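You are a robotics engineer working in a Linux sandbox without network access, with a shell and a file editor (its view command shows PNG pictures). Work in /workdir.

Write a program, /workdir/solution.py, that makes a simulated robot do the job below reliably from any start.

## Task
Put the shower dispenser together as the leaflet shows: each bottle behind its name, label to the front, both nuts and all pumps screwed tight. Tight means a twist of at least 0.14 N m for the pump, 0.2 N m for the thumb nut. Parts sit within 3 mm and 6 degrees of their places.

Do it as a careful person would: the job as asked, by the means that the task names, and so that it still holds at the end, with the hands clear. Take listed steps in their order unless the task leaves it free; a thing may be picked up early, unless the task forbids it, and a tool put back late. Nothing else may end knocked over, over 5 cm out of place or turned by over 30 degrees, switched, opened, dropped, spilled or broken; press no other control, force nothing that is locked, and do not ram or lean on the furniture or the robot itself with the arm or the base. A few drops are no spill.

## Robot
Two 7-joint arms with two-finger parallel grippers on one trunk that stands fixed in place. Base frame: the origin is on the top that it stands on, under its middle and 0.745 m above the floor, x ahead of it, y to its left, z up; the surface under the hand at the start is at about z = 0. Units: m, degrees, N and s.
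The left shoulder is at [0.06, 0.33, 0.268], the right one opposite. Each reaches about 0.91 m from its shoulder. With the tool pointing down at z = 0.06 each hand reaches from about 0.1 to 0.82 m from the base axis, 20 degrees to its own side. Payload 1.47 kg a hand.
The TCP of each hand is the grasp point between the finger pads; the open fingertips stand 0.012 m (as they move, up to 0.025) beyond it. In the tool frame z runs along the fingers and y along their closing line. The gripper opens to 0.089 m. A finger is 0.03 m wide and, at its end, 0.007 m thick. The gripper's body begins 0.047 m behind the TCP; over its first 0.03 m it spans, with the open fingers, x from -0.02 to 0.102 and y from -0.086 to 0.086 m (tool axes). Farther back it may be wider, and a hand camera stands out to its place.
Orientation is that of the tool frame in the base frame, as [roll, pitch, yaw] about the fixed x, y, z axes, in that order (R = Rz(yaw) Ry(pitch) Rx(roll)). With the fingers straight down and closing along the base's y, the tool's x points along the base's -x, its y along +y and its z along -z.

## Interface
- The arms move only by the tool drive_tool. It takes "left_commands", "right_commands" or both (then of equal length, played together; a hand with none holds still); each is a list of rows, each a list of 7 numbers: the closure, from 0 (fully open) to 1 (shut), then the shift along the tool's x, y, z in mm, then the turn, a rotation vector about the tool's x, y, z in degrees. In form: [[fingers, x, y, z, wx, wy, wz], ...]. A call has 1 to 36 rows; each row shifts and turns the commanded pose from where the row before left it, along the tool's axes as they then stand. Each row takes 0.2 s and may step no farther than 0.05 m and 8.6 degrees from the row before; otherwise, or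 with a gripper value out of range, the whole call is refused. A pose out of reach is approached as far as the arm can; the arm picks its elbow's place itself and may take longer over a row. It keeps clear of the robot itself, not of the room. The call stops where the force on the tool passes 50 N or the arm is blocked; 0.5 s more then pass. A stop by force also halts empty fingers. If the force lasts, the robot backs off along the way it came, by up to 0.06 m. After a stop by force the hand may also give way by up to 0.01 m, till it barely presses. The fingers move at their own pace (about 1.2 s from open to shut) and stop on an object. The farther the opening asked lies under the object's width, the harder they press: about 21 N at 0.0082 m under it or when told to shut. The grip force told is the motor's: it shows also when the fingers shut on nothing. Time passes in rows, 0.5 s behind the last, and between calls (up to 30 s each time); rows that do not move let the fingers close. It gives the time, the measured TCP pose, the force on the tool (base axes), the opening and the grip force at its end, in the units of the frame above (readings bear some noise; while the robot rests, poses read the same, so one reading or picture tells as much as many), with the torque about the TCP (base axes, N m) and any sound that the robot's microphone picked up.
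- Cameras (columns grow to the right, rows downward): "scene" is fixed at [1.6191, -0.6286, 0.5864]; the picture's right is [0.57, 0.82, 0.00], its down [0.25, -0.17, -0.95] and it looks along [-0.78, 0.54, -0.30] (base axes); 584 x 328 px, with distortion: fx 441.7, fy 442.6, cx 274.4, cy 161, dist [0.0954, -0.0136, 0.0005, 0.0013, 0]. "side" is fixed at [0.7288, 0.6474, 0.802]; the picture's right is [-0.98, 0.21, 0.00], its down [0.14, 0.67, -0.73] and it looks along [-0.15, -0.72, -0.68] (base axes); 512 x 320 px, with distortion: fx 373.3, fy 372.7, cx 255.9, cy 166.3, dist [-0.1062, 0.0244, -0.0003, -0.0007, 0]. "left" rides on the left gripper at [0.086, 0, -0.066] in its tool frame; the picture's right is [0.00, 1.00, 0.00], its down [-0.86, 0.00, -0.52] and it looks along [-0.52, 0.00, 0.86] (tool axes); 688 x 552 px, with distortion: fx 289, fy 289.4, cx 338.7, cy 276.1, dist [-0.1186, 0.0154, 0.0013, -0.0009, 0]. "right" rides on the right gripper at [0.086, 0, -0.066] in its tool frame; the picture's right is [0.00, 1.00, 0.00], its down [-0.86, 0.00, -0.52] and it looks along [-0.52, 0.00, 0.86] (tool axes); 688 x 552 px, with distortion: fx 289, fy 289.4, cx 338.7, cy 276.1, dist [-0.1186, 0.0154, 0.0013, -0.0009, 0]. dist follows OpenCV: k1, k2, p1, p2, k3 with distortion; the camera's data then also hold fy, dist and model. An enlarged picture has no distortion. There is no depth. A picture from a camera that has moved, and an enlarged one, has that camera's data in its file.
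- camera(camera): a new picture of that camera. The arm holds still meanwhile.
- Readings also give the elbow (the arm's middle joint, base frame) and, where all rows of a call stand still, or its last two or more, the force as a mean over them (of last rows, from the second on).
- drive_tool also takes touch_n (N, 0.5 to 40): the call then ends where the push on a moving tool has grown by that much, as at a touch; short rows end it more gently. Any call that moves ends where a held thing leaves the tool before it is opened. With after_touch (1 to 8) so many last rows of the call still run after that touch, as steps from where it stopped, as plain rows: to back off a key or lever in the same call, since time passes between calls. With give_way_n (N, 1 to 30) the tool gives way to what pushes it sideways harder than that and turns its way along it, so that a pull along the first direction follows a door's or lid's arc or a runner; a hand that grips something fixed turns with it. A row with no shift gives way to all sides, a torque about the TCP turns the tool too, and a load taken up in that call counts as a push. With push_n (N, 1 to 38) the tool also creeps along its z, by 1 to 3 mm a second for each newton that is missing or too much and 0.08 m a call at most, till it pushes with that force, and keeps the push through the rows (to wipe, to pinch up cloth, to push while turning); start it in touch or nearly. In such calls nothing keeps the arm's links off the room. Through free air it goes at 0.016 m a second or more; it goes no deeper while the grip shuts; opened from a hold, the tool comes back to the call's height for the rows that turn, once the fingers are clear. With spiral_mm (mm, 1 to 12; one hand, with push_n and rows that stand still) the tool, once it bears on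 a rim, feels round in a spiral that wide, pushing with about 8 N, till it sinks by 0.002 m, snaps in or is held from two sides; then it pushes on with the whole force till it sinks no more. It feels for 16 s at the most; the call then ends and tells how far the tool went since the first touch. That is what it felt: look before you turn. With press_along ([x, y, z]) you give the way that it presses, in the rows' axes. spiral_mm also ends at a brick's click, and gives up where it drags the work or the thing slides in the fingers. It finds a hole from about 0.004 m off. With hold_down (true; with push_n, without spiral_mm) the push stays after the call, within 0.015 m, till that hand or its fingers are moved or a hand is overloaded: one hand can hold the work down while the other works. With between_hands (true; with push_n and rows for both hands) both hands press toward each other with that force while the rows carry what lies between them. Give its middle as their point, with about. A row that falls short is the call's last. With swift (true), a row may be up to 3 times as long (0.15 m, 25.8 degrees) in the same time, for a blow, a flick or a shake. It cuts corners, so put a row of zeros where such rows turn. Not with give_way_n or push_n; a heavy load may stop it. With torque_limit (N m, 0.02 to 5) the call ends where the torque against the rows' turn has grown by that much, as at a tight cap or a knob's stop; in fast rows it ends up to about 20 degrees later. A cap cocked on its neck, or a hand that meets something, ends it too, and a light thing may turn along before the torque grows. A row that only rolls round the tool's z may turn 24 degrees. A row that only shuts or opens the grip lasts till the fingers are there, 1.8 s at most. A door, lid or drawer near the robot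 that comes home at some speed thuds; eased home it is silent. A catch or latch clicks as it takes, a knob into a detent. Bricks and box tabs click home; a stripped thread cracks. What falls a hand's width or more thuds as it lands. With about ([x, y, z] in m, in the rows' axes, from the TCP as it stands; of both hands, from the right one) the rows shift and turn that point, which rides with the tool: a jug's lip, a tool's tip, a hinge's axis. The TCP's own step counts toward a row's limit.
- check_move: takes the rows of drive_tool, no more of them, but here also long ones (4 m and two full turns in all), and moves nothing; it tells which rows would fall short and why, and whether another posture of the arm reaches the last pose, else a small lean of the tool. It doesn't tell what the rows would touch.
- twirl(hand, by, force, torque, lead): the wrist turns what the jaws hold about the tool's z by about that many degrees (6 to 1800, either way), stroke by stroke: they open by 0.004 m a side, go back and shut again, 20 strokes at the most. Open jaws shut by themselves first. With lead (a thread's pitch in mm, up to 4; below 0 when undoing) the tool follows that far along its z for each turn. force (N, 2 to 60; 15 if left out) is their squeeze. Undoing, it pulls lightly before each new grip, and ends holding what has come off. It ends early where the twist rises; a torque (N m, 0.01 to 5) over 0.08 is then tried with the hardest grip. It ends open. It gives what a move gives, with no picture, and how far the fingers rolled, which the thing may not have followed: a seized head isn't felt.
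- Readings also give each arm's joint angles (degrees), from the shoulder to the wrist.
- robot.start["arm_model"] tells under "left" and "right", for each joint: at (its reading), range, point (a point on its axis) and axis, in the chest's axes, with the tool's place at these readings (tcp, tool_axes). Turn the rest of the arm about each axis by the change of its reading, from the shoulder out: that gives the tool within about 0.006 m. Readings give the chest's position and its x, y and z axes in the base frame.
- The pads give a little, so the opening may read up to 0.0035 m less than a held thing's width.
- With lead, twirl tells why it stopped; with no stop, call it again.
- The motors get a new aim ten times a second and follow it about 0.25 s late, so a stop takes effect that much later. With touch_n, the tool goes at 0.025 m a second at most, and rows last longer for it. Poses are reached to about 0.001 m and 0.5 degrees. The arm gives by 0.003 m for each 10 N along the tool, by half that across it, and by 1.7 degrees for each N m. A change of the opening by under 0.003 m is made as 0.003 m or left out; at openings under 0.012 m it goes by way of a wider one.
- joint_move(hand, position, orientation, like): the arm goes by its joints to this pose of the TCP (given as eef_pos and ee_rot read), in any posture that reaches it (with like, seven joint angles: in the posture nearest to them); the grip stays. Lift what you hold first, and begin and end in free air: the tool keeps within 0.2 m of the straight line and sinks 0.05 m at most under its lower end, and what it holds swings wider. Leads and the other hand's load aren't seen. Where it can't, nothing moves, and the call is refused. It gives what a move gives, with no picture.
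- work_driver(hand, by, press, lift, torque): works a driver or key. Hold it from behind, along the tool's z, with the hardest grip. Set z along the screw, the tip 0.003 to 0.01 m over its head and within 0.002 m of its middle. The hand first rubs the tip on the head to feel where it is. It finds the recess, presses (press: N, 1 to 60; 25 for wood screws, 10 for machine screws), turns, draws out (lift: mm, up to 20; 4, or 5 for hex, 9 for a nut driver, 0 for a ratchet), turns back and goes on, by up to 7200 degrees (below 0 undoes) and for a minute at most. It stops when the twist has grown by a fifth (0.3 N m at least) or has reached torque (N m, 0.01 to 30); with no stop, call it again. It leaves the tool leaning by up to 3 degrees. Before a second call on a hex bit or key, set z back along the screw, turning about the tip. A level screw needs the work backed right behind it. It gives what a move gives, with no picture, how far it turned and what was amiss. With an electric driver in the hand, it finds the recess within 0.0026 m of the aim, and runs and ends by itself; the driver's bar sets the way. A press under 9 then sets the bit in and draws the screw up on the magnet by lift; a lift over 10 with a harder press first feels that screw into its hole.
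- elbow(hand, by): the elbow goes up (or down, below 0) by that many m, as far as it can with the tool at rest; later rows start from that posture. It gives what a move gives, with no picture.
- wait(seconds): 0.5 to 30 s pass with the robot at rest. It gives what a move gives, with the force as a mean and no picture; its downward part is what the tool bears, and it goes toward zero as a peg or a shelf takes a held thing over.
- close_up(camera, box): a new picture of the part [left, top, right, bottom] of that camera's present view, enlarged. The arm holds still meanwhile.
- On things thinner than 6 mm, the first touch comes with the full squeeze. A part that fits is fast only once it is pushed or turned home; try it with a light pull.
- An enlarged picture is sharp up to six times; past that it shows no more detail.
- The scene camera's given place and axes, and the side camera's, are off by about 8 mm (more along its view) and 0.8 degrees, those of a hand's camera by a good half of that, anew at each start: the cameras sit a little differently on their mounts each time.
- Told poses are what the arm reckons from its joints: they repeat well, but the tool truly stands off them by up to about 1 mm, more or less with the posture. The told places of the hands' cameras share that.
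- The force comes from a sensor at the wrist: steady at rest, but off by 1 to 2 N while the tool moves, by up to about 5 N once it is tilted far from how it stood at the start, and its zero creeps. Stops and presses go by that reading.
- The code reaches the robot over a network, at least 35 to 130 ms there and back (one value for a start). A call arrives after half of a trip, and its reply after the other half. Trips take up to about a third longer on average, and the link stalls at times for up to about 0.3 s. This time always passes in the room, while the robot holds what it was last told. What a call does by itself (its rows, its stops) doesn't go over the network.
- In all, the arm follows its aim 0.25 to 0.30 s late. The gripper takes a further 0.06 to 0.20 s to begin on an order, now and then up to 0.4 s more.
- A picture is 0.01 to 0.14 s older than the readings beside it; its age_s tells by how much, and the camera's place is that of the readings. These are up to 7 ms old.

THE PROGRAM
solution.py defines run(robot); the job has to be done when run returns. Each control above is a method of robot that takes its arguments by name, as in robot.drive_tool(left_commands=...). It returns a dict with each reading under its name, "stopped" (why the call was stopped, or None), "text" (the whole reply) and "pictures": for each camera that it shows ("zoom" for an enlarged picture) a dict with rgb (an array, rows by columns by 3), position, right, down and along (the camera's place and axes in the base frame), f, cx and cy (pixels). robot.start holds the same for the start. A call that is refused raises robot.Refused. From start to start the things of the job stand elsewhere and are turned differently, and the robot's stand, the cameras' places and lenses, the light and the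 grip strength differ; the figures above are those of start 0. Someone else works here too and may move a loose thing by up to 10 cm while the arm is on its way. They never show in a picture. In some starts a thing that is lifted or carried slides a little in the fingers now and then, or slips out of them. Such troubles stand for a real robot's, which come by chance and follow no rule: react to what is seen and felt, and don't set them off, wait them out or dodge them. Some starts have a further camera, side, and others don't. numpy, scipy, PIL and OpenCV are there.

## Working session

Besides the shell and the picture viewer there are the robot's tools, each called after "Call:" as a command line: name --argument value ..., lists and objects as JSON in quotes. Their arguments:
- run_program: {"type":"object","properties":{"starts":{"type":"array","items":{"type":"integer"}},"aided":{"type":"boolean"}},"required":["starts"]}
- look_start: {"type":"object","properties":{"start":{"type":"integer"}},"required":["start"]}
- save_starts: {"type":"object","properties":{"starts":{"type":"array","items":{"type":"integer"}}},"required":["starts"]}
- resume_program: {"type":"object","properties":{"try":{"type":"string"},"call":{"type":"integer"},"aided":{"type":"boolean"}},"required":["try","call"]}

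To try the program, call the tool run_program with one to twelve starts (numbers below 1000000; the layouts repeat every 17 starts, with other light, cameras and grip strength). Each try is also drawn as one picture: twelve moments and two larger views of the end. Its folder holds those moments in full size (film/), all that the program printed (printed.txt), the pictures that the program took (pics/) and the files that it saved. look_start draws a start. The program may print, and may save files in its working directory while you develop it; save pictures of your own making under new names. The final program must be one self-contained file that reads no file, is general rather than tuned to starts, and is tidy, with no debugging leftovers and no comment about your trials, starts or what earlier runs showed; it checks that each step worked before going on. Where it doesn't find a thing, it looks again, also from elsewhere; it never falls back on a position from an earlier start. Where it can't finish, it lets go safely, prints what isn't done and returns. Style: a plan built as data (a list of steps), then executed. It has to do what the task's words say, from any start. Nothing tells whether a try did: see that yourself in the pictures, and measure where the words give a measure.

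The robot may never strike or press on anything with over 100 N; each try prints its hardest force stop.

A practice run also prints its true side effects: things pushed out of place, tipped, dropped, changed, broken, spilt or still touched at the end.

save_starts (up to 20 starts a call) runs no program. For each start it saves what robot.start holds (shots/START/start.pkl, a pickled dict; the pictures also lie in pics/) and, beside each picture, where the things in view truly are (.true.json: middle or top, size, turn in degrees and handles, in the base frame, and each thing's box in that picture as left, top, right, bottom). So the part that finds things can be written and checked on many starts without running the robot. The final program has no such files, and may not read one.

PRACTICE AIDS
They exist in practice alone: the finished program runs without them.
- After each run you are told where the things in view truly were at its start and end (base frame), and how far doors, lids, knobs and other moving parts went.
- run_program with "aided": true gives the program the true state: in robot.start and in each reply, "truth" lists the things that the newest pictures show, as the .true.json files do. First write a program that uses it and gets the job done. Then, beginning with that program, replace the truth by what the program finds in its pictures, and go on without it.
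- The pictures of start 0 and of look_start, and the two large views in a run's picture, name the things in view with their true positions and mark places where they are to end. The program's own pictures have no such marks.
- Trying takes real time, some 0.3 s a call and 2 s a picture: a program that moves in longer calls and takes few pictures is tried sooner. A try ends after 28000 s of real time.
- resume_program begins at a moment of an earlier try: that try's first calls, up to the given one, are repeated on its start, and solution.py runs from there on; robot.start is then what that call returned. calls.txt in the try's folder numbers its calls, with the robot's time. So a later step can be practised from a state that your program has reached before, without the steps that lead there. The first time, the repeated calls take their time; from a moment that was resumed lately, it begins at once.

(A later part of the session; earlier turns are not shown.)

```bash
cd /workdir && cat src/d_sight.py
```

```text
# ---------------------------------------------------------------- what things look like

def drum(radius, low, high):
    return np.vstack([ring(radius, low), ring(radius, high)])


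def brick(low, high, rounding=0.0):
    corners = np.array(list(product(*zip(np.add(low, rounding), np.subtract(high, rounding)))))
    ball = np.array([way for way in product((-1, 0, 1), repeat=3) if any(way)], float)
    ball *= rounding / np.linalg.norm(ball, axis=1, keepdims=True)
    return np.unique((corners[:, None] + ball).reshape(-1, 3).round(6), axis=0)


def along(loop, spacing):
    """Evenly spaced points round a loop, and its direction at each."""
    sides = np.roll(loop, -1, axis=0) - loop
    lengths = np.linalg.norm(sides, axis=1) + 1e-12
    ends = np.cumsum(lengths)
    marks = (np.arange(max(8, ends[-1] // spacing)) + 0.5) / max(8, ends[-1] // spacing) * ends[-1]
    side = np.searchsorted(ends, marks)
    ways = sides[side] / lengths[side, None]
    return loop[side] + ways * (marks - ends[side] + lengths[side])[:, None], ways


class Shape:
    """Convex pieces that make the silhouette, and rims: flat loops, each running anticlockwise
    round what has its colour. Glossy faces, given as planes, mirror their surroundings at a slant."""

    def __init__(self, pieces, rims=(), silhouette=True, glossy=()):
        self.pieces, self.rims, self.silhouette, self.glossy = pieces, rims, silhouette, np.reshape(glossy, (-1, 4))
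        faces = [np.unique(ConvexHull(piece).equations.round(6), axis=0) for piece in pieces]
        self.planes, self.firsts = np.vstack(faces), np.cumsum([0] + [len(face) for face in faces[:-1]])

    def blocks(self, eye, points, limit):
        """Whether the rays from the eye through the points enter the shape before this share of the way."""
        gap = -(self.planes[:, :3] @ eye + self.planes[:, 3]) - 0.0005
        rate = (points - eye) @ self.planes[:, :3].T + 1e-12
        enter = np.maximum.reduceat(np.where(rate < 0, gap / rate, 0), self.firsts, axis=1)
        leave = np.minimum.reduceat(np.where(rate > 0, gap / rate, limit), self.firsts, axis=1)
        return (enter < np.minimum(leave, limit)).any(axis=1)

    def edges(self, seen_from):
        """Points, directions and colour of the edges that show, given the shape's pose in a camera's frame."""
        eye = inverse(seen_from)[:3, 3]
        spacing = max(norm(eye) / 80, 0.0015)
        slant = (self.glossy[:, :3] @ eye + self.glossy[:, 3]) / norm(eye)
        mirrors = self.glossy[(slant > -0.02) & (slant < 0.2)]
        for piece in self.pieces if self.silhouette else ():
            local = apply(seen_from, piece)
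            if local[:, 2].min() > 0.01:
                flat = (local[:, :2] / local[:, 2:]).astype(np.float32)
                points, ways = along(piece[cv2.convexHull(flat, clockwise=True, returnPoints=False)[:, 0]], spacing)
                keep = ~self.blocks(eye, points, 9) & (points @ mirrors[:, :3].T + mirrors[:, 3] < -0.0052).all(axis=1)
                yield points[keep], ways[keep], None
        for rim in self.rims:
            way = eye - rim.loop.mean(axis=0)
            if way @ rim.facing > 0.2 * norm(way):
                points, ways = along(rim.loop, spacing)
                keep = ~self.blocks(eye, points, 0.99)
                yield points[keep], ways[keep], rim.colour


@dataclass(frozen=True)
class Rim:
    loop: np.ndarray
    facing: tuple = (0, 0, 1)
    colour: str = None


LABEL = np.array([(BOTTLE_HALF, y, z) for y, z in ((-0.019, 0.039), (0.019, 0.039), (0.019, 0.094), (-0.019, 0.094))])
SHEET = np.array([(0, y, z) for y, z in ((-1, 0), (1, 0), (1, 1), (-1, 1))]) * (0, LEAFLET_HALF, LEAFLET_HEIGHT)
BAR_FACE = np.array([(x, y, 1) for x, y in ((-1, -1), (1, -1), (1, 1), (-1, 1))]) * (*BAR_HALF, BAR_THICK)
BAR_HOLES = [ring(0.014, BAR_THICK) + (0, y, 0) for y in POCKET_YS] + [ring(0.0036, BAR_THICK) + (0, y, 0) for y in POST_YS]
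NECK = drum(NECK_RADIUS, BOTTLE_SHOULDER, BOTTLE_TOP)
MOUTH = Rim(ring(MOUTH_RADIUS, BOTTLE_TOP), colour="dark")
PUMP_BODY = Shape([drum(COLLAR_RADIUS, 0, COLLAR_HEIGHT), drum(0.005, COLLAR_HEIGHT, 0.026),
                   drum(HEAD_RADIUS, 0.026, PUMP_TOP)])

SHAPES = {
    "holder": Shape([brick((-BASE_HALF[0], -BASE_HALF[1], 0), (*BASE_HALF, BASE_TOP), 0.002),
                     *[brick((-POCKET_HALF, y - POCKET_HALF, 0), (POCKET_HALF, y + POCKET_HALF, POCKET_TOP))
                       for y in POCKET_YS]]),
    "rack": Shape([*[brick((-RACK_HALF, RACK_ENDS[0], z - 0.006), (RACK_HALF, RACK_ENDS[1], z))
                     for z in (RACK_SHELF, RACK_TOP)], *[brick(*wall) for wall in SOLIDS["rack"][1:]]]),
    "leaflet": Shape([np.vstack([SHEET, SHEET - (0.003, 0, 0)])], [Rim(SHEET, (1, 0, 0))], silhouette=False),
    "neck": Shape([NECK], [MOUTH]),
    "bottle": Shape([brick((-BOTTLE_HALF, -BOTTLE_HALF, 0), (BOTTLE_HALF, BOTTLE_HALF, BOTTLE_SHOULDER), 0.0048), NECK],
                    [MOUTH, Rim(LABEL, (1, 0, 0), "pale")],
                    glossy=[(x, y, 0, -BOTTLE_HALF) for x, y in ((1, 0), (-1, 0), (0, 1), (0, -1))]),
    "bar": Shape([brick((-BAR_HALF[0], -BAR_HALF[1], 0), (*BAR_HALF, BAR_THICK))],
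                 [Rim(BAR_FACE), *[Rim(hole[::-1]) for hole in BAR_HOLES]], silhouette=False),
    "nut": Shape([drum(NUT_RADIUS, 0.005, NUT_HEIGHT), drum(0.007, 0, 0.005)],
                 [Rim(ring(0.003, NUT_HEIGHT), colour="dark"), Rim(ring(0.003, 0)[::-1], (0, 0, -1), "dark")]),
    "pump": Shape([*PUMP_BODY.pieces, brick((0, -0.004, 0.032), (NOZZLE_REACH, 0.004, 0.038), 0.001)]),
}

# Hues as (red - green, green - blue) over brightness, in light that makes the work board grey.
HUES = {"orange": (0.63, 0.55), "green": (-0.56, 0.32), "blue": (-0.33, -0.58), "brass": (0.27, 0.72)}


@dataclass(eq=False)
class Part:
    name: str
    kind: str
    colour: str
    frame: np.ndarray = None
    last_seen: np.ndarray = None
    home: np.ndarray = None
    screwed: float = 0.0


class Lens:
    """How a hand camera truly sits on its mount, and how it renders the work board's colour."""

    def __init__(self):
        self.frame = np.eye(4)
        self.board = np.array([133.0, 120.0, 100.0])


class View:
    """One picture of a hand camera."""

    def __init__(self, picture, arm):
        self.rgb = cv2.GaussianBlur(picture["rgb"].astype(np.float32), (0, 0), 0.7)
        self.offset, self.lens = arm.offset, arm.lens
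        axes = Rotation.from_matrix(np.array([picture["right"], picture["down"], picture["along"]]).T)
        self.told = pose(picture["position"], axes.as_rotvec(degrees=True))
        self.focal = np.array([picture["f"], picture.get("fy", picture["f"])])
        self.centre = np.array([picture["cx"], picture["cy"]])
        self.distortion = picture.get("dist", [0] * 5)
        self.hand = [apply(inverse(self.offset.frame @ self.told) @ arm.tool, piece) for piece in hand_pieces(arm.opening)]
        self.maps, self.clear = {}, self.beside_hand()

    def renew(self):
        """Take up what has been learnt about the lens."""
        self.maps, self.clear = {}, self.beside_hand()

    @property
    def frame(self):
        return self.offset.frame @ self.told @ self.lens.frame

    def project(self, local):
        """Pixels of points in the camera's frame; those beside or behind it land far outside."""
        depth = np.maximum(local[..., 2], np.hypot(local[..., 0], local[..., 1]) / 2.2 + 1e-9)
        x, y = local[..., 0] / depth, local[..., 1] / depth
        k1, k2, p1, p2, k3 = self.distortion
        r = x * x + y * y
        gain = 1 + r * (k1 + r * (k2 + r * k3))
        bent = [x * gain + 2 * p1 * x * y + p2 * (r + 2 * x * x), y * gain + p1 * (r + 2 * y * y) + 2 * p2 * x * y]
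        return np.where(depth[..., None] > local[..., 2:], -1000, np.stack(bent, -1) * self.focal + self.centre)

    def pixels(self, points):
        return self.project(apply(inverse(self.frame), points))

    def beside_hand(self):
        """An image that is 1 where the hand does not hide the scene."""
        clear = np.zeros(self.rgb.shape[:2], np.float32)
        clear[3:-3, 3:-3] = 1
        for piece in self.hand:
            pixels = self.project(apply(inverse(self.lens.frame), piece))
            pixels = pixels[pixels[:, 0] > -1000]
            if len(pixels) > 2:
                cv2.fillConvexPoly(clear, cv2.convexHull(pixels.astype(np.int32)), 0)
        return cv2.erode(clear, np.ones((5, 5)))

    def map(self, colour):
        """An image that is about 1 where the picture has this colour and lower elsewhere."""
        if colour not in self.maps:
            red, green, blue = cv2.split(self.rgb / self.lens.board.astype(np.float32))
            level = (red + green + blue) / 3 + 0.05
            warm, yellow = (red - green) / level, (green - blue) / level
            if colour in HUES:
                image = 1 - np.hypot(warm - HUES[colour][0], yellow - HUES[colour][1]) / 0.6
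            elif colour == "black":
                image = 1.35 * (1 - np.minimum(level, 1.5)) - 1.5 * np.maximum(np.hypot(warm, yellow + 0.07) - 0.15, 0)
            elif colour == "steel":
                image = 0.3 + 0.5 * level - 4 * np.minimum(np.hypot(warm + 0.06, yellow + 0.16), 0.3)
            elif colour == "pale":
                image = 1 - np.hypot(warm + 0.03, yellow + 0.08) / 0.6 + 0.7 * np.minimum(level - 1, 0)
            else:
                image = -np.log(level + 0.2)
            self.maps[colour] = image.astype(np.float32)
        return self.maps[colour]


def sample(image, pixels):
    """Values of an image at any array of pixels; 0 outside it."""
    flat = np.ascontiguousarray(pixels, np.float32).reshape(-1, 2)
    grid = np.resize(flat, (len(flat) // 1000 + 1, 1000, 2)) if len(flat) else np.zeros((1, 1, 2), np.float32)
    values = cv2.remap(image, grid, None, cv2.INTER_LINEAR).reshape(-1, *image.shape[2:])
    return values[:len(flat)].reshape(*pixels.shape[:-1], *image.shape[2:])


def in_sight(view, points, others):
    """Which points are in the picture and hidden neither by the hand nor by other parts."""
    seen = sample(view.clear, view.pixels(points)) > 0.99
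    for other in others:
        into = inverse(other.frame)
        seen[seen] = ~SHAPES[other.kind].blocks(apply(into, view.frame[:3, 3]), apply(into, points[seen]), 0.995)
    return seen


# ---------------------------------------------------------------- fitting shapes to pictures

def steepest(fall, steps, near, width):
    """For each row, the place and height of the best peak of fall that is close to near."""
    peaks = (fall[:, 1:-1] >= fall[:, :-2]) & (fall[:, 1:-1] > fall[:, 2:])
    best = np.argmax(fall[:, 1:-1] * peaks / (1 + ((steps[1:-1] - near) / width) ** 2), axis=1)
    before, peak, after = (fall[np.arange(len(best)), best + k] for k in range(3))
    place = steps[1 + best] + 0.25 * np.clip((after - before) / (2 * peak - before - after + 1e-6), -1, 1)
    return place, peak * peaks[np.arange(len(best)), best]


def find_edges(view, pixels, normals, colour, reach):
    """How far out along the normals the colour ends, and how sure that is."""
    def across(offsets):
        return pixels[:, None] + normals[:, None] * offsets[..., None]

    steps = np.arange(-reach - 1, reach + 1.1, 0.5)
    clear = sample(view.clear, across(steps)) > 0.99
    fall = sample(view.map(colour), across(steps - 1)) - sample(view.map(colour), across(steps + 1))
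    rough, contrast = steepest(fall * clear, steps, 0, reach)
    close = np.arange(-2, 2.1, 0.5)
    change = sample(view.rgb, across(rough[:, None] + close - 0.7)) - sample(view.rgb, across(rough[:, None] + close + 0.7))
    fine, sharp = steepest((change * change[:, 3:6].sum(axis=1, keepdims=True)).sum(axis=2), close, 0, 2)
    return rough + fine * (sharp > 0), np.clip(contrast / 0.2 - 0.25, 0, 1) * np.where(sharp > 0, 1, 0.3)


class Edges:
    """Points on the edges that a part should show in a view, and how far off the picture has them."""

    def __init__(self, view, part, others, reach):
        seen_from = inverse(view.frame) @ part.frame
        others = [other for other in others if other is not part]
        found = [np.zeros((0, 9))]
        for points, ways, colour in SHAPES[part.kind].edges(seen_from):
            keep = in_sight(view, apply(part.frame, points), others)
            points, ways = points[keep], ways[keep]
            pixels = view.project(apply(seen_from, points))
            normals = (view.project(apply(seen_from, points + 1e-4 * ways)) - pixels) @ [[0, 1], [-1, 0]]
            normals /= np.linalg.norm(normals, axis=1, keepdims=True) + 1e-12
            found.append(np.column_stack([points, pixels, normals,
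                                          *find_edges(view, pixels, normals, colour or part.colour, reach)]))
        found = np.vstack(found)
        self.points, self.pixels, self.normals = found[:, :3], found[:, 3:5], found[:, 5:7]
        self.miss, self.weight = found[:, 7], found[:, 8]
        local = apply(seen_from, self.points)
        slope = np.stack([((view.project(local + 1e-5 * axis) - self.pixels) * self.normals).sum(axis=1) / 1e-5
                          for axis in np.eye(3)], axis=1)
        own = slope @ seen_from[:3, :3]
        by_part = np.hstack([rate @ part.frame[:3, :3].T for rate in (own, np.radians(np.cross(self.points, own)))])
        self.rates = {part: by_part, view.offset: -by_part, view.lens: -np.c_[slope, np.radians(np.cross(local, slope))]}

    def slopes(self, body):
        """How far the points move in the picture as the body is shifted and turned."""
        return self.rates.get(body, np.zeros((len(self.points), 6)))


def poses(positions, turns):
    out = np.tile(np.eye(4), (len(turns), 1, 1))
    out[:, :3, :3], out[:, :3, 3] = Rotation.from_rotvec(turns, degrees=True).as_matrix(), positions
    return out


def at_each(frames, points):
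    return points @ frames[:, :3, :3].swapaxes(1, 2) + frames[:, None, :3, 3]


def nudged(frame, changes):
    """The frame, shifted and turned on the spot by each of the changes."""
    return poses(frame[:3, 3] + changes[:, :3], changes[:, 3:]) @ pose(-frame[:3, 3]) @ frame


def fit(views, spreads, others=(), reaches=(8, 5, 3, 2, 2)):
    """Move parts, lenses and offsets, each by about its spread (three shifts, three turns, in the base's axes) at
    most, until the parts' edges lie on those in the views. Gives for each part the share of its edges that do."""
    bodies = list(spreads)
    parts = [body for body in bodies if isinstance(body, Part)]
    starts, scale = [body.frame for body in bodies], np.concatenate([spreads[body] for body in bodies]) + 1e-9
    for reach in reaches:
        edges = {(view, part): Edges(view, part, others, reach) for view, part in product(views, parts)}
        slopes = np.vstack([np.hstack([edge.slopes(body) for body in bodies]) for edge in edges.values()]) * scale
        miss, weight = (np.concatenate([getattr(edge, key) for edge in edges.values()]) for key in ("miss", "weight"))
        strayed = np.concatenate([np.r_[(body.frame - start)[:3, 3], turn_of(body.frame @ inverse(start))]
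                                  for start, body in zip(starts, bodies)]) / scale * (scale > 1e-8)
        step = np.zeros(len(scale))
        for _ in range(6):
            trust = 0.3 * weight / (1 + ((miss - slopes @ step) / (0.25 * reach)) ** 2)
            step = np.linalg.solve(slopes.T @ (slopes * trust[:, None]) + np.eye(len(scale)),
                                   slopes.T @ (trust * miss) - strayed)
        for body, change in zip(bodies, (step * scale).reshape(-1, 6)):
            body.frame = nudged(body.frame, change[None])[0]
    matched = {part: np.concatenate([edges[view, part].weight * (np.abs(edges[view, part].miss) < 1.3) for view in views])
               for part in parts}
    return {part: float(shares.sum() / (len(shares) + 3)) for part, shares in matched.items()}


# ---------------------------------------------------------------- searching

def pairs(xs, ys, z):
    return np.array([(x, y, z) for x, y in product(xs, ys)])


# For each kind: points inside it, which show its colour from every side, and points round it.
PROBES = {
    "holder": (pairs((-0.036, 0, 0.036), np.linspace(-0.13, 0.13, 7), 0.01),
               np.vstack([pairs((-0.065, 0.065), np.linspace(-0.13, 0.13, 5), 0),
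                          pairs((-0.035, -0.02, 0.02, 0.035), (-0.16, 0.16), 0)])),
    "leaflet": (block((0, -0.2, 0.01), (0, 0.2, 0.29), 0.06), along(1.15 * SHEET - (0, 0, 0.02), 0.05)[0]),
    "bottle": (np.vstack([block((-0.021, -0.021, 0.005), (0.021, 0.021, 0.1), 0.035), ring(0.009, 0.127, 8)]),
               np.vstack([ring(0.046, 0.02, 8), ring(0.046, 0.09, 8), ring(0.024, 0.13, 8)])),
    "bar": (np.vstack([pairs((-0.018, 0.018), np.linspace(-0.13, 0.13, 8), 0.005),
                       pairs((0,), (-0.1, -0.035, 0.035, 0.1), 0.005)]),
            np.vstack([pairs((-0.032, 0.032), np.linspace(-0.13, 0.13, 5), 0.005),
                       pairs((-0.005, 0.005), (-0.148, *POCKET_YS, 0.148), 0.005)])),
    "nut": (np.vstack([ring(0.009, 0.007, 6), ring(0.009, 0.014, 6)]), ring(0.02, 0.01, 10)),
    "pump": (np.vstack([ring(0.013, 0.003, 6), ring(0.013, 0.013, 6), ring(0.008, 0.037, 6),
                        pairs(np.linspace(0.016, 0.03, 6), (0,), 0.035)]),
             np.vstack([ring(0.025, 0.008, 8), ring(0.02, 0.035, 8)[1:], ring(0.01, -0.012, 4)])),
}
HEARTS = {"holder": (0, 0, 0.01), "bottle": (0, 0, 0.06), "bar": (0, 0.035, 0.005), "nut": (0, 0, 0.009),
          "pump": (0, 0, 0.015), "leaflet": (0, 0, 0.13)}


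def coloured(views, colour, points, others=(), gap=1):
    """For each point, the share of the views in which it lies on this colour, or on a gap in it under so many pixels."""
    hits, looks = 0, 0.4
    for view in views:
        pixels, image = view.pixels(points), cv2.morphologyEx(view.map(colour), cv2.MORPH_CLOSE, np.ones((gap, gap)))
        seen = in_sight(view, points, others) if others else sample(view.clear, pixels)
        hits, looks = hits + seen * np.clip(sample(image, pixels) / 0.3 - 1.2, 0, 1), looks + seen
    return hits / looks


def showing(views, part):
    """The views in which nothing hides the part, provided that these are enough to place it."""
    inside = apply(part.frame, PROBES[part.kind][0])
    open_views = [view for view in views if coloured([view], part.colour, inside).mean() > 0.15]
    return open_views if len(open_views) > 1 else views


def likeness(views, part, frames, others=()):
    """For each pose, how well the part's colour fills its shape and no more than that."""
    scores = []
    for batch in np.array_split(frames, len(frames) // 5000 + 1):
        inside, outside = (coloured(views, part.colour, at_each(batch, probes), others) for probes in PROBES[part.kind])
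        scores.append(inside.mean(axis=1) - 0.6 * outside.mean(axis=1))
    return np.concatenate(scores)


def candidates(views, part, spots, turns, spread, count):
    """The likeliest poses of a part that has its heart near one of the spots and about one of the turns."""
    centred = inverse(pose(HEARTS[part.kind]))
    if part.kind == "bottle":
        # Its label may cover its heart.
        shares = coloured(views, part.colour, spots[:, None] + 0.02 * SIX_WAYS, gap=37).mean(axis=1)
    else:
        shares = coloured(views, part.colour, spots)
    spots = spots[np.argsort(-shares)[:min(np.count_nonzero(shares > 0.3), 60000 // len(turns))]]
    frames = poses(np.repeat(spots, len(turns), axis=0), np.tile(turns, (len(spots), 1)))
    scores = likeness(views, part, frames @ centred) if len(frames) else np.zeros(0)
    # What only few of the views show may as well be something farther off.
    scores *= np.mean([sample(view.clear, view.pixels(frames[:, :3, 3])) for view in views], axis=0) ** 0.6
    chance, found = np.random.default_rng(0), []
    while len(found) < count and scores.max(initial=0) > 0.12:
        best = frames[np.argmax(scores)]
        alike = np.einsum("nij,ij->n", frames[:, :3, :3], best[:3, :3]) > 2.2
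        scores[(np.linalg.norm(frames[:, :3, 3] - best[:3, 3], axis=1) < 0.025) & alike] = 0
        for shrink in (1, 0.7, 0.5, 0.35, 0.25):
            changes = chance.normal(size=(150, 6)) * spread * shrink
            likeliest = np.argsort(-likeness(views, part, nudged(best, changes) @ centred))[:10]
            best = nudged(best, changes[likeliest].mean(axis=0, keepdims=True))[0]
        found.append(best @ centred)
    return found
```

```bash
cd /workdir && cat src/e_bench.py
```

```text
# ---------------------------------------------------------------- where everything is

BOTTLES = {"shampoo bottle": "orange", "shower gel bottle": "green", "hand soap bottle": "blue"}
NUTS = ("thumb nut 1", "thumb nut 2")
PUMPS = ("pump 1", "pump 2", "pump 3")

LEVEL = (0.01, 0.01, 0.0005, 0, 0, 8)
STANDING = (0.01, 0.01, 0.003, 0, 0, 8)
FREE = (0.01, 0.01, 0.01, 8, 8, 8)
ON_MOUNT = (0.005, 0.005, 0.005, 0.5, 0.5, 0.5)
RECKONED = (0.001, 0.001, 0, 0, 0, 0)
IN_FINGERS = (0.0015, 0.0015, 0.006, 1.5, 1.5, 1.5)

LYING = (0.01, 0.01, 0.002, 2, 2, 8)
SETTLED = (0.002, 0.002, 0.0005, 1, 1, 3)
ZOOMS = {"bottle": 1, "bar": 1, "nut": 3, "pump": 2}


def yaws(step, span=360, spin=0, tip=0):
    """Rotation vectors of a part that is spun about its axis, tipped over, and turned to each yaw."""
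    angles = [(yaw, tip, spin) for yaw in range(0, span, step)]
    return Rotation.from_euler("ZYZ", angles, degrees=True).as_rotvec(degrees=True)


# The ways in which each kind comes to rest, the proper one first: its heart's height over the board, and its turns.
NUT_TIPS = {0: 0.009, 180: 0.007, 90: NUT_RADIUS, 42: 0.0114}
RESTS = {
    "bottle": [(0.06, yaws(15, 90)), (BOTTLE_HALF, yaws(15, tip=90))],
    "bar": [(BAR_REST + 0.005, yaws(5, 180)), (0.005, yaws(5, 180))],
    "nut": [(height, yaws(30 if tip % 180 else 360, tip=tip)) for tip, height in NUT_TIPS.items()],
    "pump": [(RACK_TOP + 0.015, yaws(20)), (0.016, yaws(20, spin=60, tip=90)), (0.016, yaws(20, spin=-60, tip=90))],
}


def upside_down(height):
    return pose((0, 0, height), (180, 0, 0))


def heart(part):
    return apply(part.frame, HEARTS[part.kind])


def fallen(part):
    return part.kind != "bar" and tilt(part.frame) > 25


def overturned(part):
    return part.kind == "nut" and tilt(part.frame) > 135


def nut_on_end(part):
    return part.kind == "nut" and abs(part.frame[2, 2]) > 0.9


def underside(kind, frame):
    """The height of a part's lowest point."""
    tube_end = [ring(TUBE_RADIUS, -TUBE_LENGTH)] * (kind == "pump")
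    return apply(frame, np.vstack(SHAPES[kind].pieces + tube_end))[:, 2].min()


def resting(kind, frame):
    """A pose of the same attitude that has the part's heart over the origin and its lowest point at its height."""
    return pose(-np.r_[apply(frame, HEARTS[kind])[:2], underside(kind, frame)]) @ frame


def freedom_of(part):
    """How a fit may move a part that is taken to be at rest."""
    if part.kind == "nut" and abs(underside("nut", part.frame) - BOARD_TOP) < 0.001:
        return LEVEL
    return LYING if tilt(part.frame) > 2 else STANDING


def cameras_of(views):
    """What a fit may change in the places of the cameras that took these views."""
    return {body: spread for view in views for body, spread in ((view.lens, ON_MOUNT), (view.offset, RECKONED))}


def nut_at_rest(frame):
    """The nearest pose in which a nut can lie on the board."""
    tip = min(NUT_TIPS, key=lambda tip: abs(tip - tilt(frame)))
    spot = np.r_[apply(frame, HEARTS["nut"])[:2], BOARD_TOP]
    return upright(spot, bearing(frame[:3, 2])) @ resting("nut", pose(turn=(0, tip, 0)))


def push_from(frame):
    """The level shift that takes the tube of a pump in this pose right through under the rack."""
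    return pose(frame[:3, 2] * (-0.068, -0.068, 0))


def turn_to_nozzle(pump, views):
    """Spin a pump's frame to where the views show something narrow and black stand out from its body."""
    spins, shown = poses(np.zeros(3), yaws(5)), 0
    probes = at_each(spins, pairs(np.linspace(0.018, 0.03, 4), (0,), 0.035))
    for view in views:
        eye, pixels = apply(inverse(pump.frame), view.frame[:3, 3]), view.pixels(apply(pump.frame, probes))
        aside = (pixels[:, -1:] - pixels[:, :1]) @ [[0, 1], [-1, 0]]
        aside *= 0.008 * view.focal / norm(eye) / (np.linalg.norm(aside, axis=2, keepdims=True) + 1e-9)
        left, middle, right = (sample(view.map(pump.colour), pixels + side * aside) for side in (-1, 0, 1))
        seen = ~PUMP_BODY.blocks(eye, probes.reshape(-1, 3), 9).reshape(middle.shape) * sample(view.clear, pixels)
        shown += seen * (np.clip(middle - np.maximum(left, right), 0, 0.3) + 0.2 * np.clip(middle - 0.45, -0.15, 0.2))
    pump.frame = pump.frame @ spins[np.argmax(shown.sum(axis=1))]


class Bench:
    """What is known of the holder and the parts; a part that is lost has no frame."""

    def __init__(self):
        self.holder = Part("holder", "holder", "black")
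        self.rack = Part("rack", "rack", "wood")
        self.parts = {name: Part(name, "bottle", colour) for name, colour in BOTTLES.items()}
        self.parts["locking bar"] = Part("locking bar", "bar", "steel")
        self.parts.update({name: Part(name, "nut", "brass") for name in NUTS})
        self.parts.update({name: Part(name, "pump", "black") for name in PUMPS})
        self.pockets, self.fitted, self.fixtures, self.leaflet = {}, set(), [], []
        self.holder_in_doubt = False

    @property
    def known(self):
        return [part for part in (self.holder, *self.parts.values()) if part.frame is not None]

    @property
    def scene(self):
        return self.known + [self.rack] * (self.rack.frame is not None)

    def obstacles(self, without=None):
        if not self.fixtures:
            return [Box(np.eye(4), (-1, -1, -0.1), (1, 1, 0.27))]
        return self.fixtures + [box for part in self.scene if part is not without for box in solids(part.kind, part.frame)]

    def spot_holder(self, views):
        """The holder's rough pose, front and back not told apart, or None."""
        spots = pairs(np.arange(0.15, 0.85, 0.015), np.arange(-0.6, 0.6, 0.015), BOARD_TOP + HEARTS["holder"][2])
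        best, found = 0.45, None
        for frame in candidates(views, self.holder, spots, yaws(10, 180), (0.008, 0.008, 0, 0, 0, 5), 4):
            for view in views:
                trial = replace(self.holder, frame=frame)
                match = fit([view], {trial: LEVEL}, reaches=(10, 8, 5, 3))[trial]
                match *= in_sight(view, apply(trial.frame, PROBES["holder"][0]), []).mean()
                if match > best:
                    best, found = match, trial.frame
        return found

    def calibrate(self, views):
        """Learn each camera's colours and true place from the holder, and read its name plates."""
        board = apply(self.holder.frame, pairs((-0.075, -0.065, 0.065, 0.08, 0.095), np.linspace(-0.13, 0.13, 27), 0))
        for lens in {view.lens for view in views}:
            lens.board = np.median(np.vstack([sample(view.rgb, view.pixels(board))[in_sight(view, board, [])]
                                              for view in views if view.lens is lens] + [lens.board]), axis=0)
        return self.align(views) > 0.7 and self.read_plates(views)

    def align(self, views):
        """Fit the holder and the cameras to the views together; gives the share of its edges that match."""
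        for reaches in ((12, 8, 5), (4, 3, 2, 2)):
            match = fit(views, {self.holder: LEVEL, **cameras_of(views)}, reaches=reaches)
            for view in views:
                view.renew()
        return match[self.holder]

    def read_plates(self, views):
        """The name plates mark the holder's front, and each has the colour of its bottle."""
        readings = []
        for frame in (self.holder.frame, self.holder.frame @ pose(turn=(0, 0, 180))):
            facing = [view for view in views if apply(inverse(frame), view.frame[:3, 3])[0] > 0.06]
            plates = [apply(frame, block((0.0315, y - 0.024, 0.018), (0.0315, y + 0.024, 0.026), 0.004)) for y in POCKET_YS]
            for names in permutations(BOTTLES) if facing else ():
                shown = [max(sample(view.map(BOTTLES[name]), view.pixels(plate)).mean() for view in facing)
                         for name, plate in zip(names, plates)]
                readings.append((np.mean(shown), frame, names))
        shown, frame, names = max(readings, key=lambda reading: reading[0], default=(-1, None, None))
        if shown < 0.1:
            return False
        self.holder.frame, self.pockets = frame, dict(zip(names, POCKET_YS))
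        return True

    def note_fixtures(self, views):
        """The table, the board and the leaflet. Unless that is seen standing, all behind the board counts as taken."""
        frame, leaflet = self.holder.frame, Part("leaflet", "leaflet", "pale")
        spots = pairs(np.arange(0.1, 0.8, 0.02), np.arange(-0.5, 0.5, 0.02), 0.118)
        for leaflet.frame in candidates(views, leaflet, spots, yaws(10, tip=-LEAFLET_LEAN), (0.015, 0.015, 0, 0, 0, 4), 3):
            if fit(views, {leaflet: LEVEL}, [self.holder], reaches=(20, 12, 8, 5, 3))[leaflet] > 0.72:
                self.leaflet = solids("leaflet", leaflet.frame)
                break
        self.fixtures = [Box(frame, (-1, -1, -0.1), (1, 1, -BOARD_TOP)), Box(frame, (-0.1, -0.36, -0.1), (0.19, 0.36, 0))]
        self.fixtures += self.leaflet or [Box(frame, (-0.5, -0.27, 0), (x, 0.4, z)) for x, z in ((-0.125, 0.2), (-0.19, 0.28))]

    def spots(self, part, heights):
        """Places where the part's heart may be, away from other things of its colour."""
        step = 0.012 if part.kind == "bottle" else 0.006
        grid = np.meshgrid(np.arange(-0.2, 0.28, step), np.arange(-0.5, 0.5, step), heights)
        spots = apply(self.holder.frame, np.stack(grid, axis=-1).reshape(-1, 3))
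        for other in self.known:
            if other is not part and other.colour == part.colour:
                for box in solids(other.kind, other.frame):
                    spots = spots[box.distance(spots) > 0.01]
        return spots

    def best_fit(self, part, views, frames, sure, spread=None):
        """Fit the part from each of the poses; gives how well the best one does, and where it ends."""
        best = (0, None)
        for frame in frames:
            trial = replace(part, frame=frame)
            if part.kind == "bar" and tilt(frame) > 90:
                trial.frame = frame @ upside_down(BAR_THICK)
            if part.kind == "bottle":
                self.turn_to_label(trial, views)
            freedom = {trial: spread or freedom_of(trial)}
            if part.kind == "pump":
                fit(views, freedom, self.scene, reaches=(8, 5))
                turn_to_nozzle(trial, views)
            score = fit(views, freedom, self.scene)[trial]
            if score > sure - 0.5 and not any(other.kind == part.kind and norm(heart(other) - heart(trial)) < 0.015
                                              for other in self.known):
                best = max(best, (score + likeness(views, trial, trial.frame[None], self.scene)[0], trial.frame),
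                           key=lambda result: result[0])
        return best

    def find(self, part, views, hints=(), any_rest=False, sure=1.05):
        """Search the views for a part that stands or, if allowed for, has fallen; tells whether it was found."""
        part.frame, frames = None, list(hints)
        if not views:
            return False
        spread = (0.005, 0.005, 0, 0, 0, 3 if part.kind == "bar" else 10)
        for height, turns in RESTS[part.kind][:None if any_rest else 1]:
            frames += candidates(views, part, self.spots(part, height), turns, spread, 3 if any_rest else 6)
        score, frame = self.best_fit(part, views, frames, sure)
        if any_rest:
            frames = [frame] * (frame is not None)
            if score < 1.5:
                spots, turns = self.spots(part, np.arange(0, 0.16, 0.008)), Rotation.random(500, random_state=0)
                frames += candidates(views, part, spots, turns.as_rotvec(degrees=True), (0.005,) * 3 + (12,) * 3, 8)
            askew = self.best_fit(part, views, frames, sure, FREE)
            if part.kind == "nut" and askew[0] and -0.004 < underside("nut", askew[1]) - BOARD_TOP < 0.009:
                askew = self.best_fit(part, views, [nut_at_rest(askew[1])], sure)
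            if askew[0] > score + 0.05:
                score, frame = askew
        part.frame = frame if score > sure else None
        return score > sure

    def turn_to_label(self, bottle, views):
        """Turn a bottle's frame to the face that most likely bears the label; gives that face's lead, and the faces
        by likelihood. Grazing views count for little, as the glossy faces then mirror their surroundings."""
        faces, evidence = bottle.frame @ poses(np.zeros(3), yaws(90)), np.zeros(4)
        others = [other for other in self.known if other.name != bottle.name]
        for (index, face), view in product(enumerate(faces), views):
            label = apply(face, block((BOTTLE_HALF, -0.012, 0.045), (BOTTLE_HALF, 0.012, 0.075), 0.008))
            way, seen = view.frame[:3, 3] - label.mean(axis=0), in_sight(view, label, others)
            slant = way @ face[:3, 0] / norm(way)
            if slant > 0.22 and seen.mean() > 0.5:
                pale, own = (sample(view.map(colour), view.pixels(label[seen])) for colour in ("pale", bottle.colour))
                evidence[index] += np.clip(np.median(pale - own) - 0.3, -0.7, 0.7) * (slant - 0.18)
        order = np.argsort(-evidence, kind="stable")
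        bottle.frame = faces[order[0]]
        return evidence[order[0]] - evidence[order[1]], faces[order]

    def settle(self, views):
        """Fit the cameras and everything found to all the views at once, and note where the parts are kept."""
        spreads = {part: LEVEL if part.kind != "pump" else STANDING for part in self.known}
        fit(views, {**spreads, **cameras_of(views)}, self.known, reaches=(3, 2, 2))
        for names, axis in ((NUTS, 1), (PUMPS, 0)):
            frames = sorted((self.parts[name].frame for name in names),
                            key=lambda frame: (inverse(self.holder.frame) @ frame)[axis, 3])
            for name, frame in zip(names, frames):
                self.parts[name].frame = frame
        for part in self.parts.values():
            part.home = part.frame
        first, _, last = (self.parts[name].frame[:3, 3] for name in PUMPS)
        self.rack.frame = upright((first + last) / 2 - UP * RACK_TOP, bearing(last - first) + 90)
        self.fixtures += solids("bar rest", self.parts["locking bar"].home)

    def lose(self, part, where=None):
        part.last_seen, part.frame = part.frame if where is None else where, None
        self.fitted.discard(part)

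    def recheck(self, part, views, spread=None):
        """Fit a part afresh from where it should be; gives the share of its edges that match."""
        trial, others = replace(part), [other for other in self.scene if other is not part]
        match = fit(views, {trial: spread or (LEVEL if tilt(part.frame) < 2 else SETTLED)}, others)[trial]
        part.frame = trial.frame if match > 0.35 else part.frame
        return match

    def disturbed(self, part, views):
        """The loose parts round this one that the views do not show where they were."""
        return [other for other in self.known[1:] if other is not part and other not in self.fitted
                and norm((heart(other) - heart(part))[:2]) < 0.16 and self.recheck(other, views) < 0.4]

    def move_holder(self, frame):
        for part in self.fitted:
            part.frame = frame @ inverse(self.holder.frame) @ part.frame
        self.holder.frame = frame

    def follow_holder(self, views):
        """Take up a small shift of the holder, as these views see it."""
        trial, parts = replace(self.holder), self.known[1:]
        match = fit(views, {trial: (0.002, 0.002, 0.0003, 0, 0, 0.4)}, parts, reaches=(5, 3, 2))[trial]
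        if match > 0.6:
            self.move_holder(trial.frame)
        elif match < 0.45 and sum(len(Edges(view, trial, parts, 2).points) for view in views) > 40:
            self.holder_in_doubt = True
            raise Setback("the holder is not where it was seen")

    def regain_holder(self, views):
        """Find the holder again after it has been moved."""
        for frame in (self.holder.frame, self.spot_holder(views)):
            if frame is None:
                continue
            if abs(wrap(heading(frame) - heading(self.holder.frame))) > 90:
                frame = frame @ pose(turn=(0, 0, 180))
            trial, before = replace(self.holder, frame=frame), self.holder.frame
            self.move_holder(frame)
            self.holder_in_doubt = fit(views, {trial: LEVEL}, self.known[1:])[trial] < 0.65
            self.move_holder(before if self.holder_in_doubt else trial.frame)
            if not self.holder_in_doubt:
                return
        raise Setback("the holder is not to be found")

    def in_fingers(self, part, view, tool):
        """Fit a held part, which may have slid along the fingers."""
        trials = [replace(part, frame=pose(tool[:3, 2] * slide) @ part.frame)
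                  for slide in (0, 0.003, -0.003, 0.006, 0.009, 0.012)]
        matches = [fit([view], {trial: IN_FINGERS}, reaches=(8, 6, 4, 3, 2))[trial] for trial in trials]
        best = int(np.argmax(np.array(matches) - 0.01 * np.arange(len(trials))))
        if matches[best] > 0.45:
            part.frame = trials[best].frame

    def bottle_under(self, pump):
        pocket = POCKET_YS[PUMPS.index(pump.name)]
        return next(self.parts[name] for name, y in self.pockets.items() if y == pocket)

    def follow_neck(self, pump, view):
        """A bottle has some play in its pocket, so see where the neck for this pump is."""
        bottle = self.bottle_under(pump)
        neck = replace(bottle, kind="neck")
        others = [other for other in self.known if other is not bottle]
        if fit([view], {neck: (0.002, 0.002, 0.0005, 0, 0, 0)}, others, reaches=(6, 4, 3, 2))[neck] > 0.5:
            bottle.frame = neck.frame

    def goal(self, part):
        """Where a part belongs; for a nut or a pump, where it rests on the start of its thread."""
        holder = self.holder.frame
        if part.kind == "bottle":
            return holder @ pose((0, self.pockets[part.name], BASE_TOP))
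        if part.kind == "bar":
            return holder @ pose((0, 0, POST_TOP))
        thread = THREADS[part.kind]
        if part.kind == "nut":
            return holder @ pose((0, POST_YS[NUTS.index(part.name)], POST_TOP + BAR_THICK + thread.depth))
        seat = apply(self.bottle_under(part).frame, (0, 0, COLLAR_SEAT + thread.depth))
        return upright(seat, heading(holder) + wrap(thread.travel + 4))

    def in_place(self, part):
        miss = inverse(self.goal(part)) @ part.frame
        depth = THREADS[part.kind].depth if part.kind in THREADS else 0
        turn = wrap(2 * heading(miss)) / 2 if part.kind == "bar" else heading(miss)
        return (norm(miss[:2, 3]) < 0.004 and -depth - 0.003 < miss[2, 3] < 0.003 and tilt(miss) < 5
                and (abs(turn) < 8 or part.kind == "nut" or part.screwed > 0))

    def screwed_down(self, part):
        height = part.frame[2, 3] - self.goal(part)[2, 3] + THREADS[part.kind].depth
        return self.in_place(part) and height < 0.0025

    def under_rack(self, part):
        if part.kind != "nut" or self.rack.frame is None:
            return False
        x, y, z = apply(inverse(self.rack.frame), heart(part))
        return abs(x) < RACK_HALF + NUT_RADIUS and RACK_ENDS[0] < y < RACK_ENDS[1] and z < RACK_SHELF

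    def pushing_places(self, pump, nut):
        """Poses of a nearly level pump whose tube, just outside the rack, points at the nut under it."""
        x, y, _ = apply(inverse(self.rack.frame), heart(nut))
        self.lose(nut)
        boxes, places = self.obstacles(without=pump), []
        for side, slant, spin in product((1, -1), (0, 20, -20, 40, -40), (0, 180)):
            way = (RACK_HALF + 0.008 - side * x) / np.cos(np.radians(slant))
            tip = self.rack.frame @ upright((x, y, 0.009), slant + 90 - 90 * side) @ pose((way, 0, 0), (0, 77, 0))
            start = tip @ upright((0, 0, TUBE_LENGTH), spin)
            points = np.vstack([apply(frame, outline("pump")) for frame in (start, push_from(start) @ start)])
            places += [start] * (clearance(points, boxes) > 0.002)
        return places

    def free_spots(self, part):
        """Bare places on the board, the nearest to the part first."""
        spots = apply(self.holder.frame, pairs(np.arange(-0.05, 0.16, 0.04), np.arange(-0.32, 0.22, 0.04), 0))
        boxes = self.obstacles(without=part)
        room = np.array(list(product(*[np.linspace(-0.04, 0.04, 5)] * 2, (0.008, 0.015, 0.03, 0.06, 0.1))))
        spots = [spot for spot in spots if clearance(room + spot, boxes) > 0.005]
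        return [pose(spot) for spot in sorted(spots, key=lambda spot: norm(spot - heart(part)))]

    def next_places(self, part):
        """Where the part is to go next: to its goal or, if it has fallen, somewhere to stand."""
        if not fallen(part):
            return [self.goal(part)]
        return [self.goal(part), part.home] if part.kind == "pump" else self.free_spots(part)[:3]

    def resting_places(self, part):
        """Poses that have room for the part in the attitude in which it rests now."""
        if part.kind in ("bar", "pump") and not fallen(part):
            return [part.home]
        boxes, places = self.obstacles(without=part), []
        for spot, turn in product(self.free_spots(part), (0,) if nut_on_end(part) else range(0, 360, 30)):
            frame = spot @ pose(turn=(0, 0, turn)) @ resting(part.kind, part.frame)
            points = apply(frame, outline(part.kind))
            points[:, 2] = np.maximum(points[:, 2], BOARD_TOP + 0.02)
            places += [frame] * (clearance(points, boxes) > 0.012)
        return places
```

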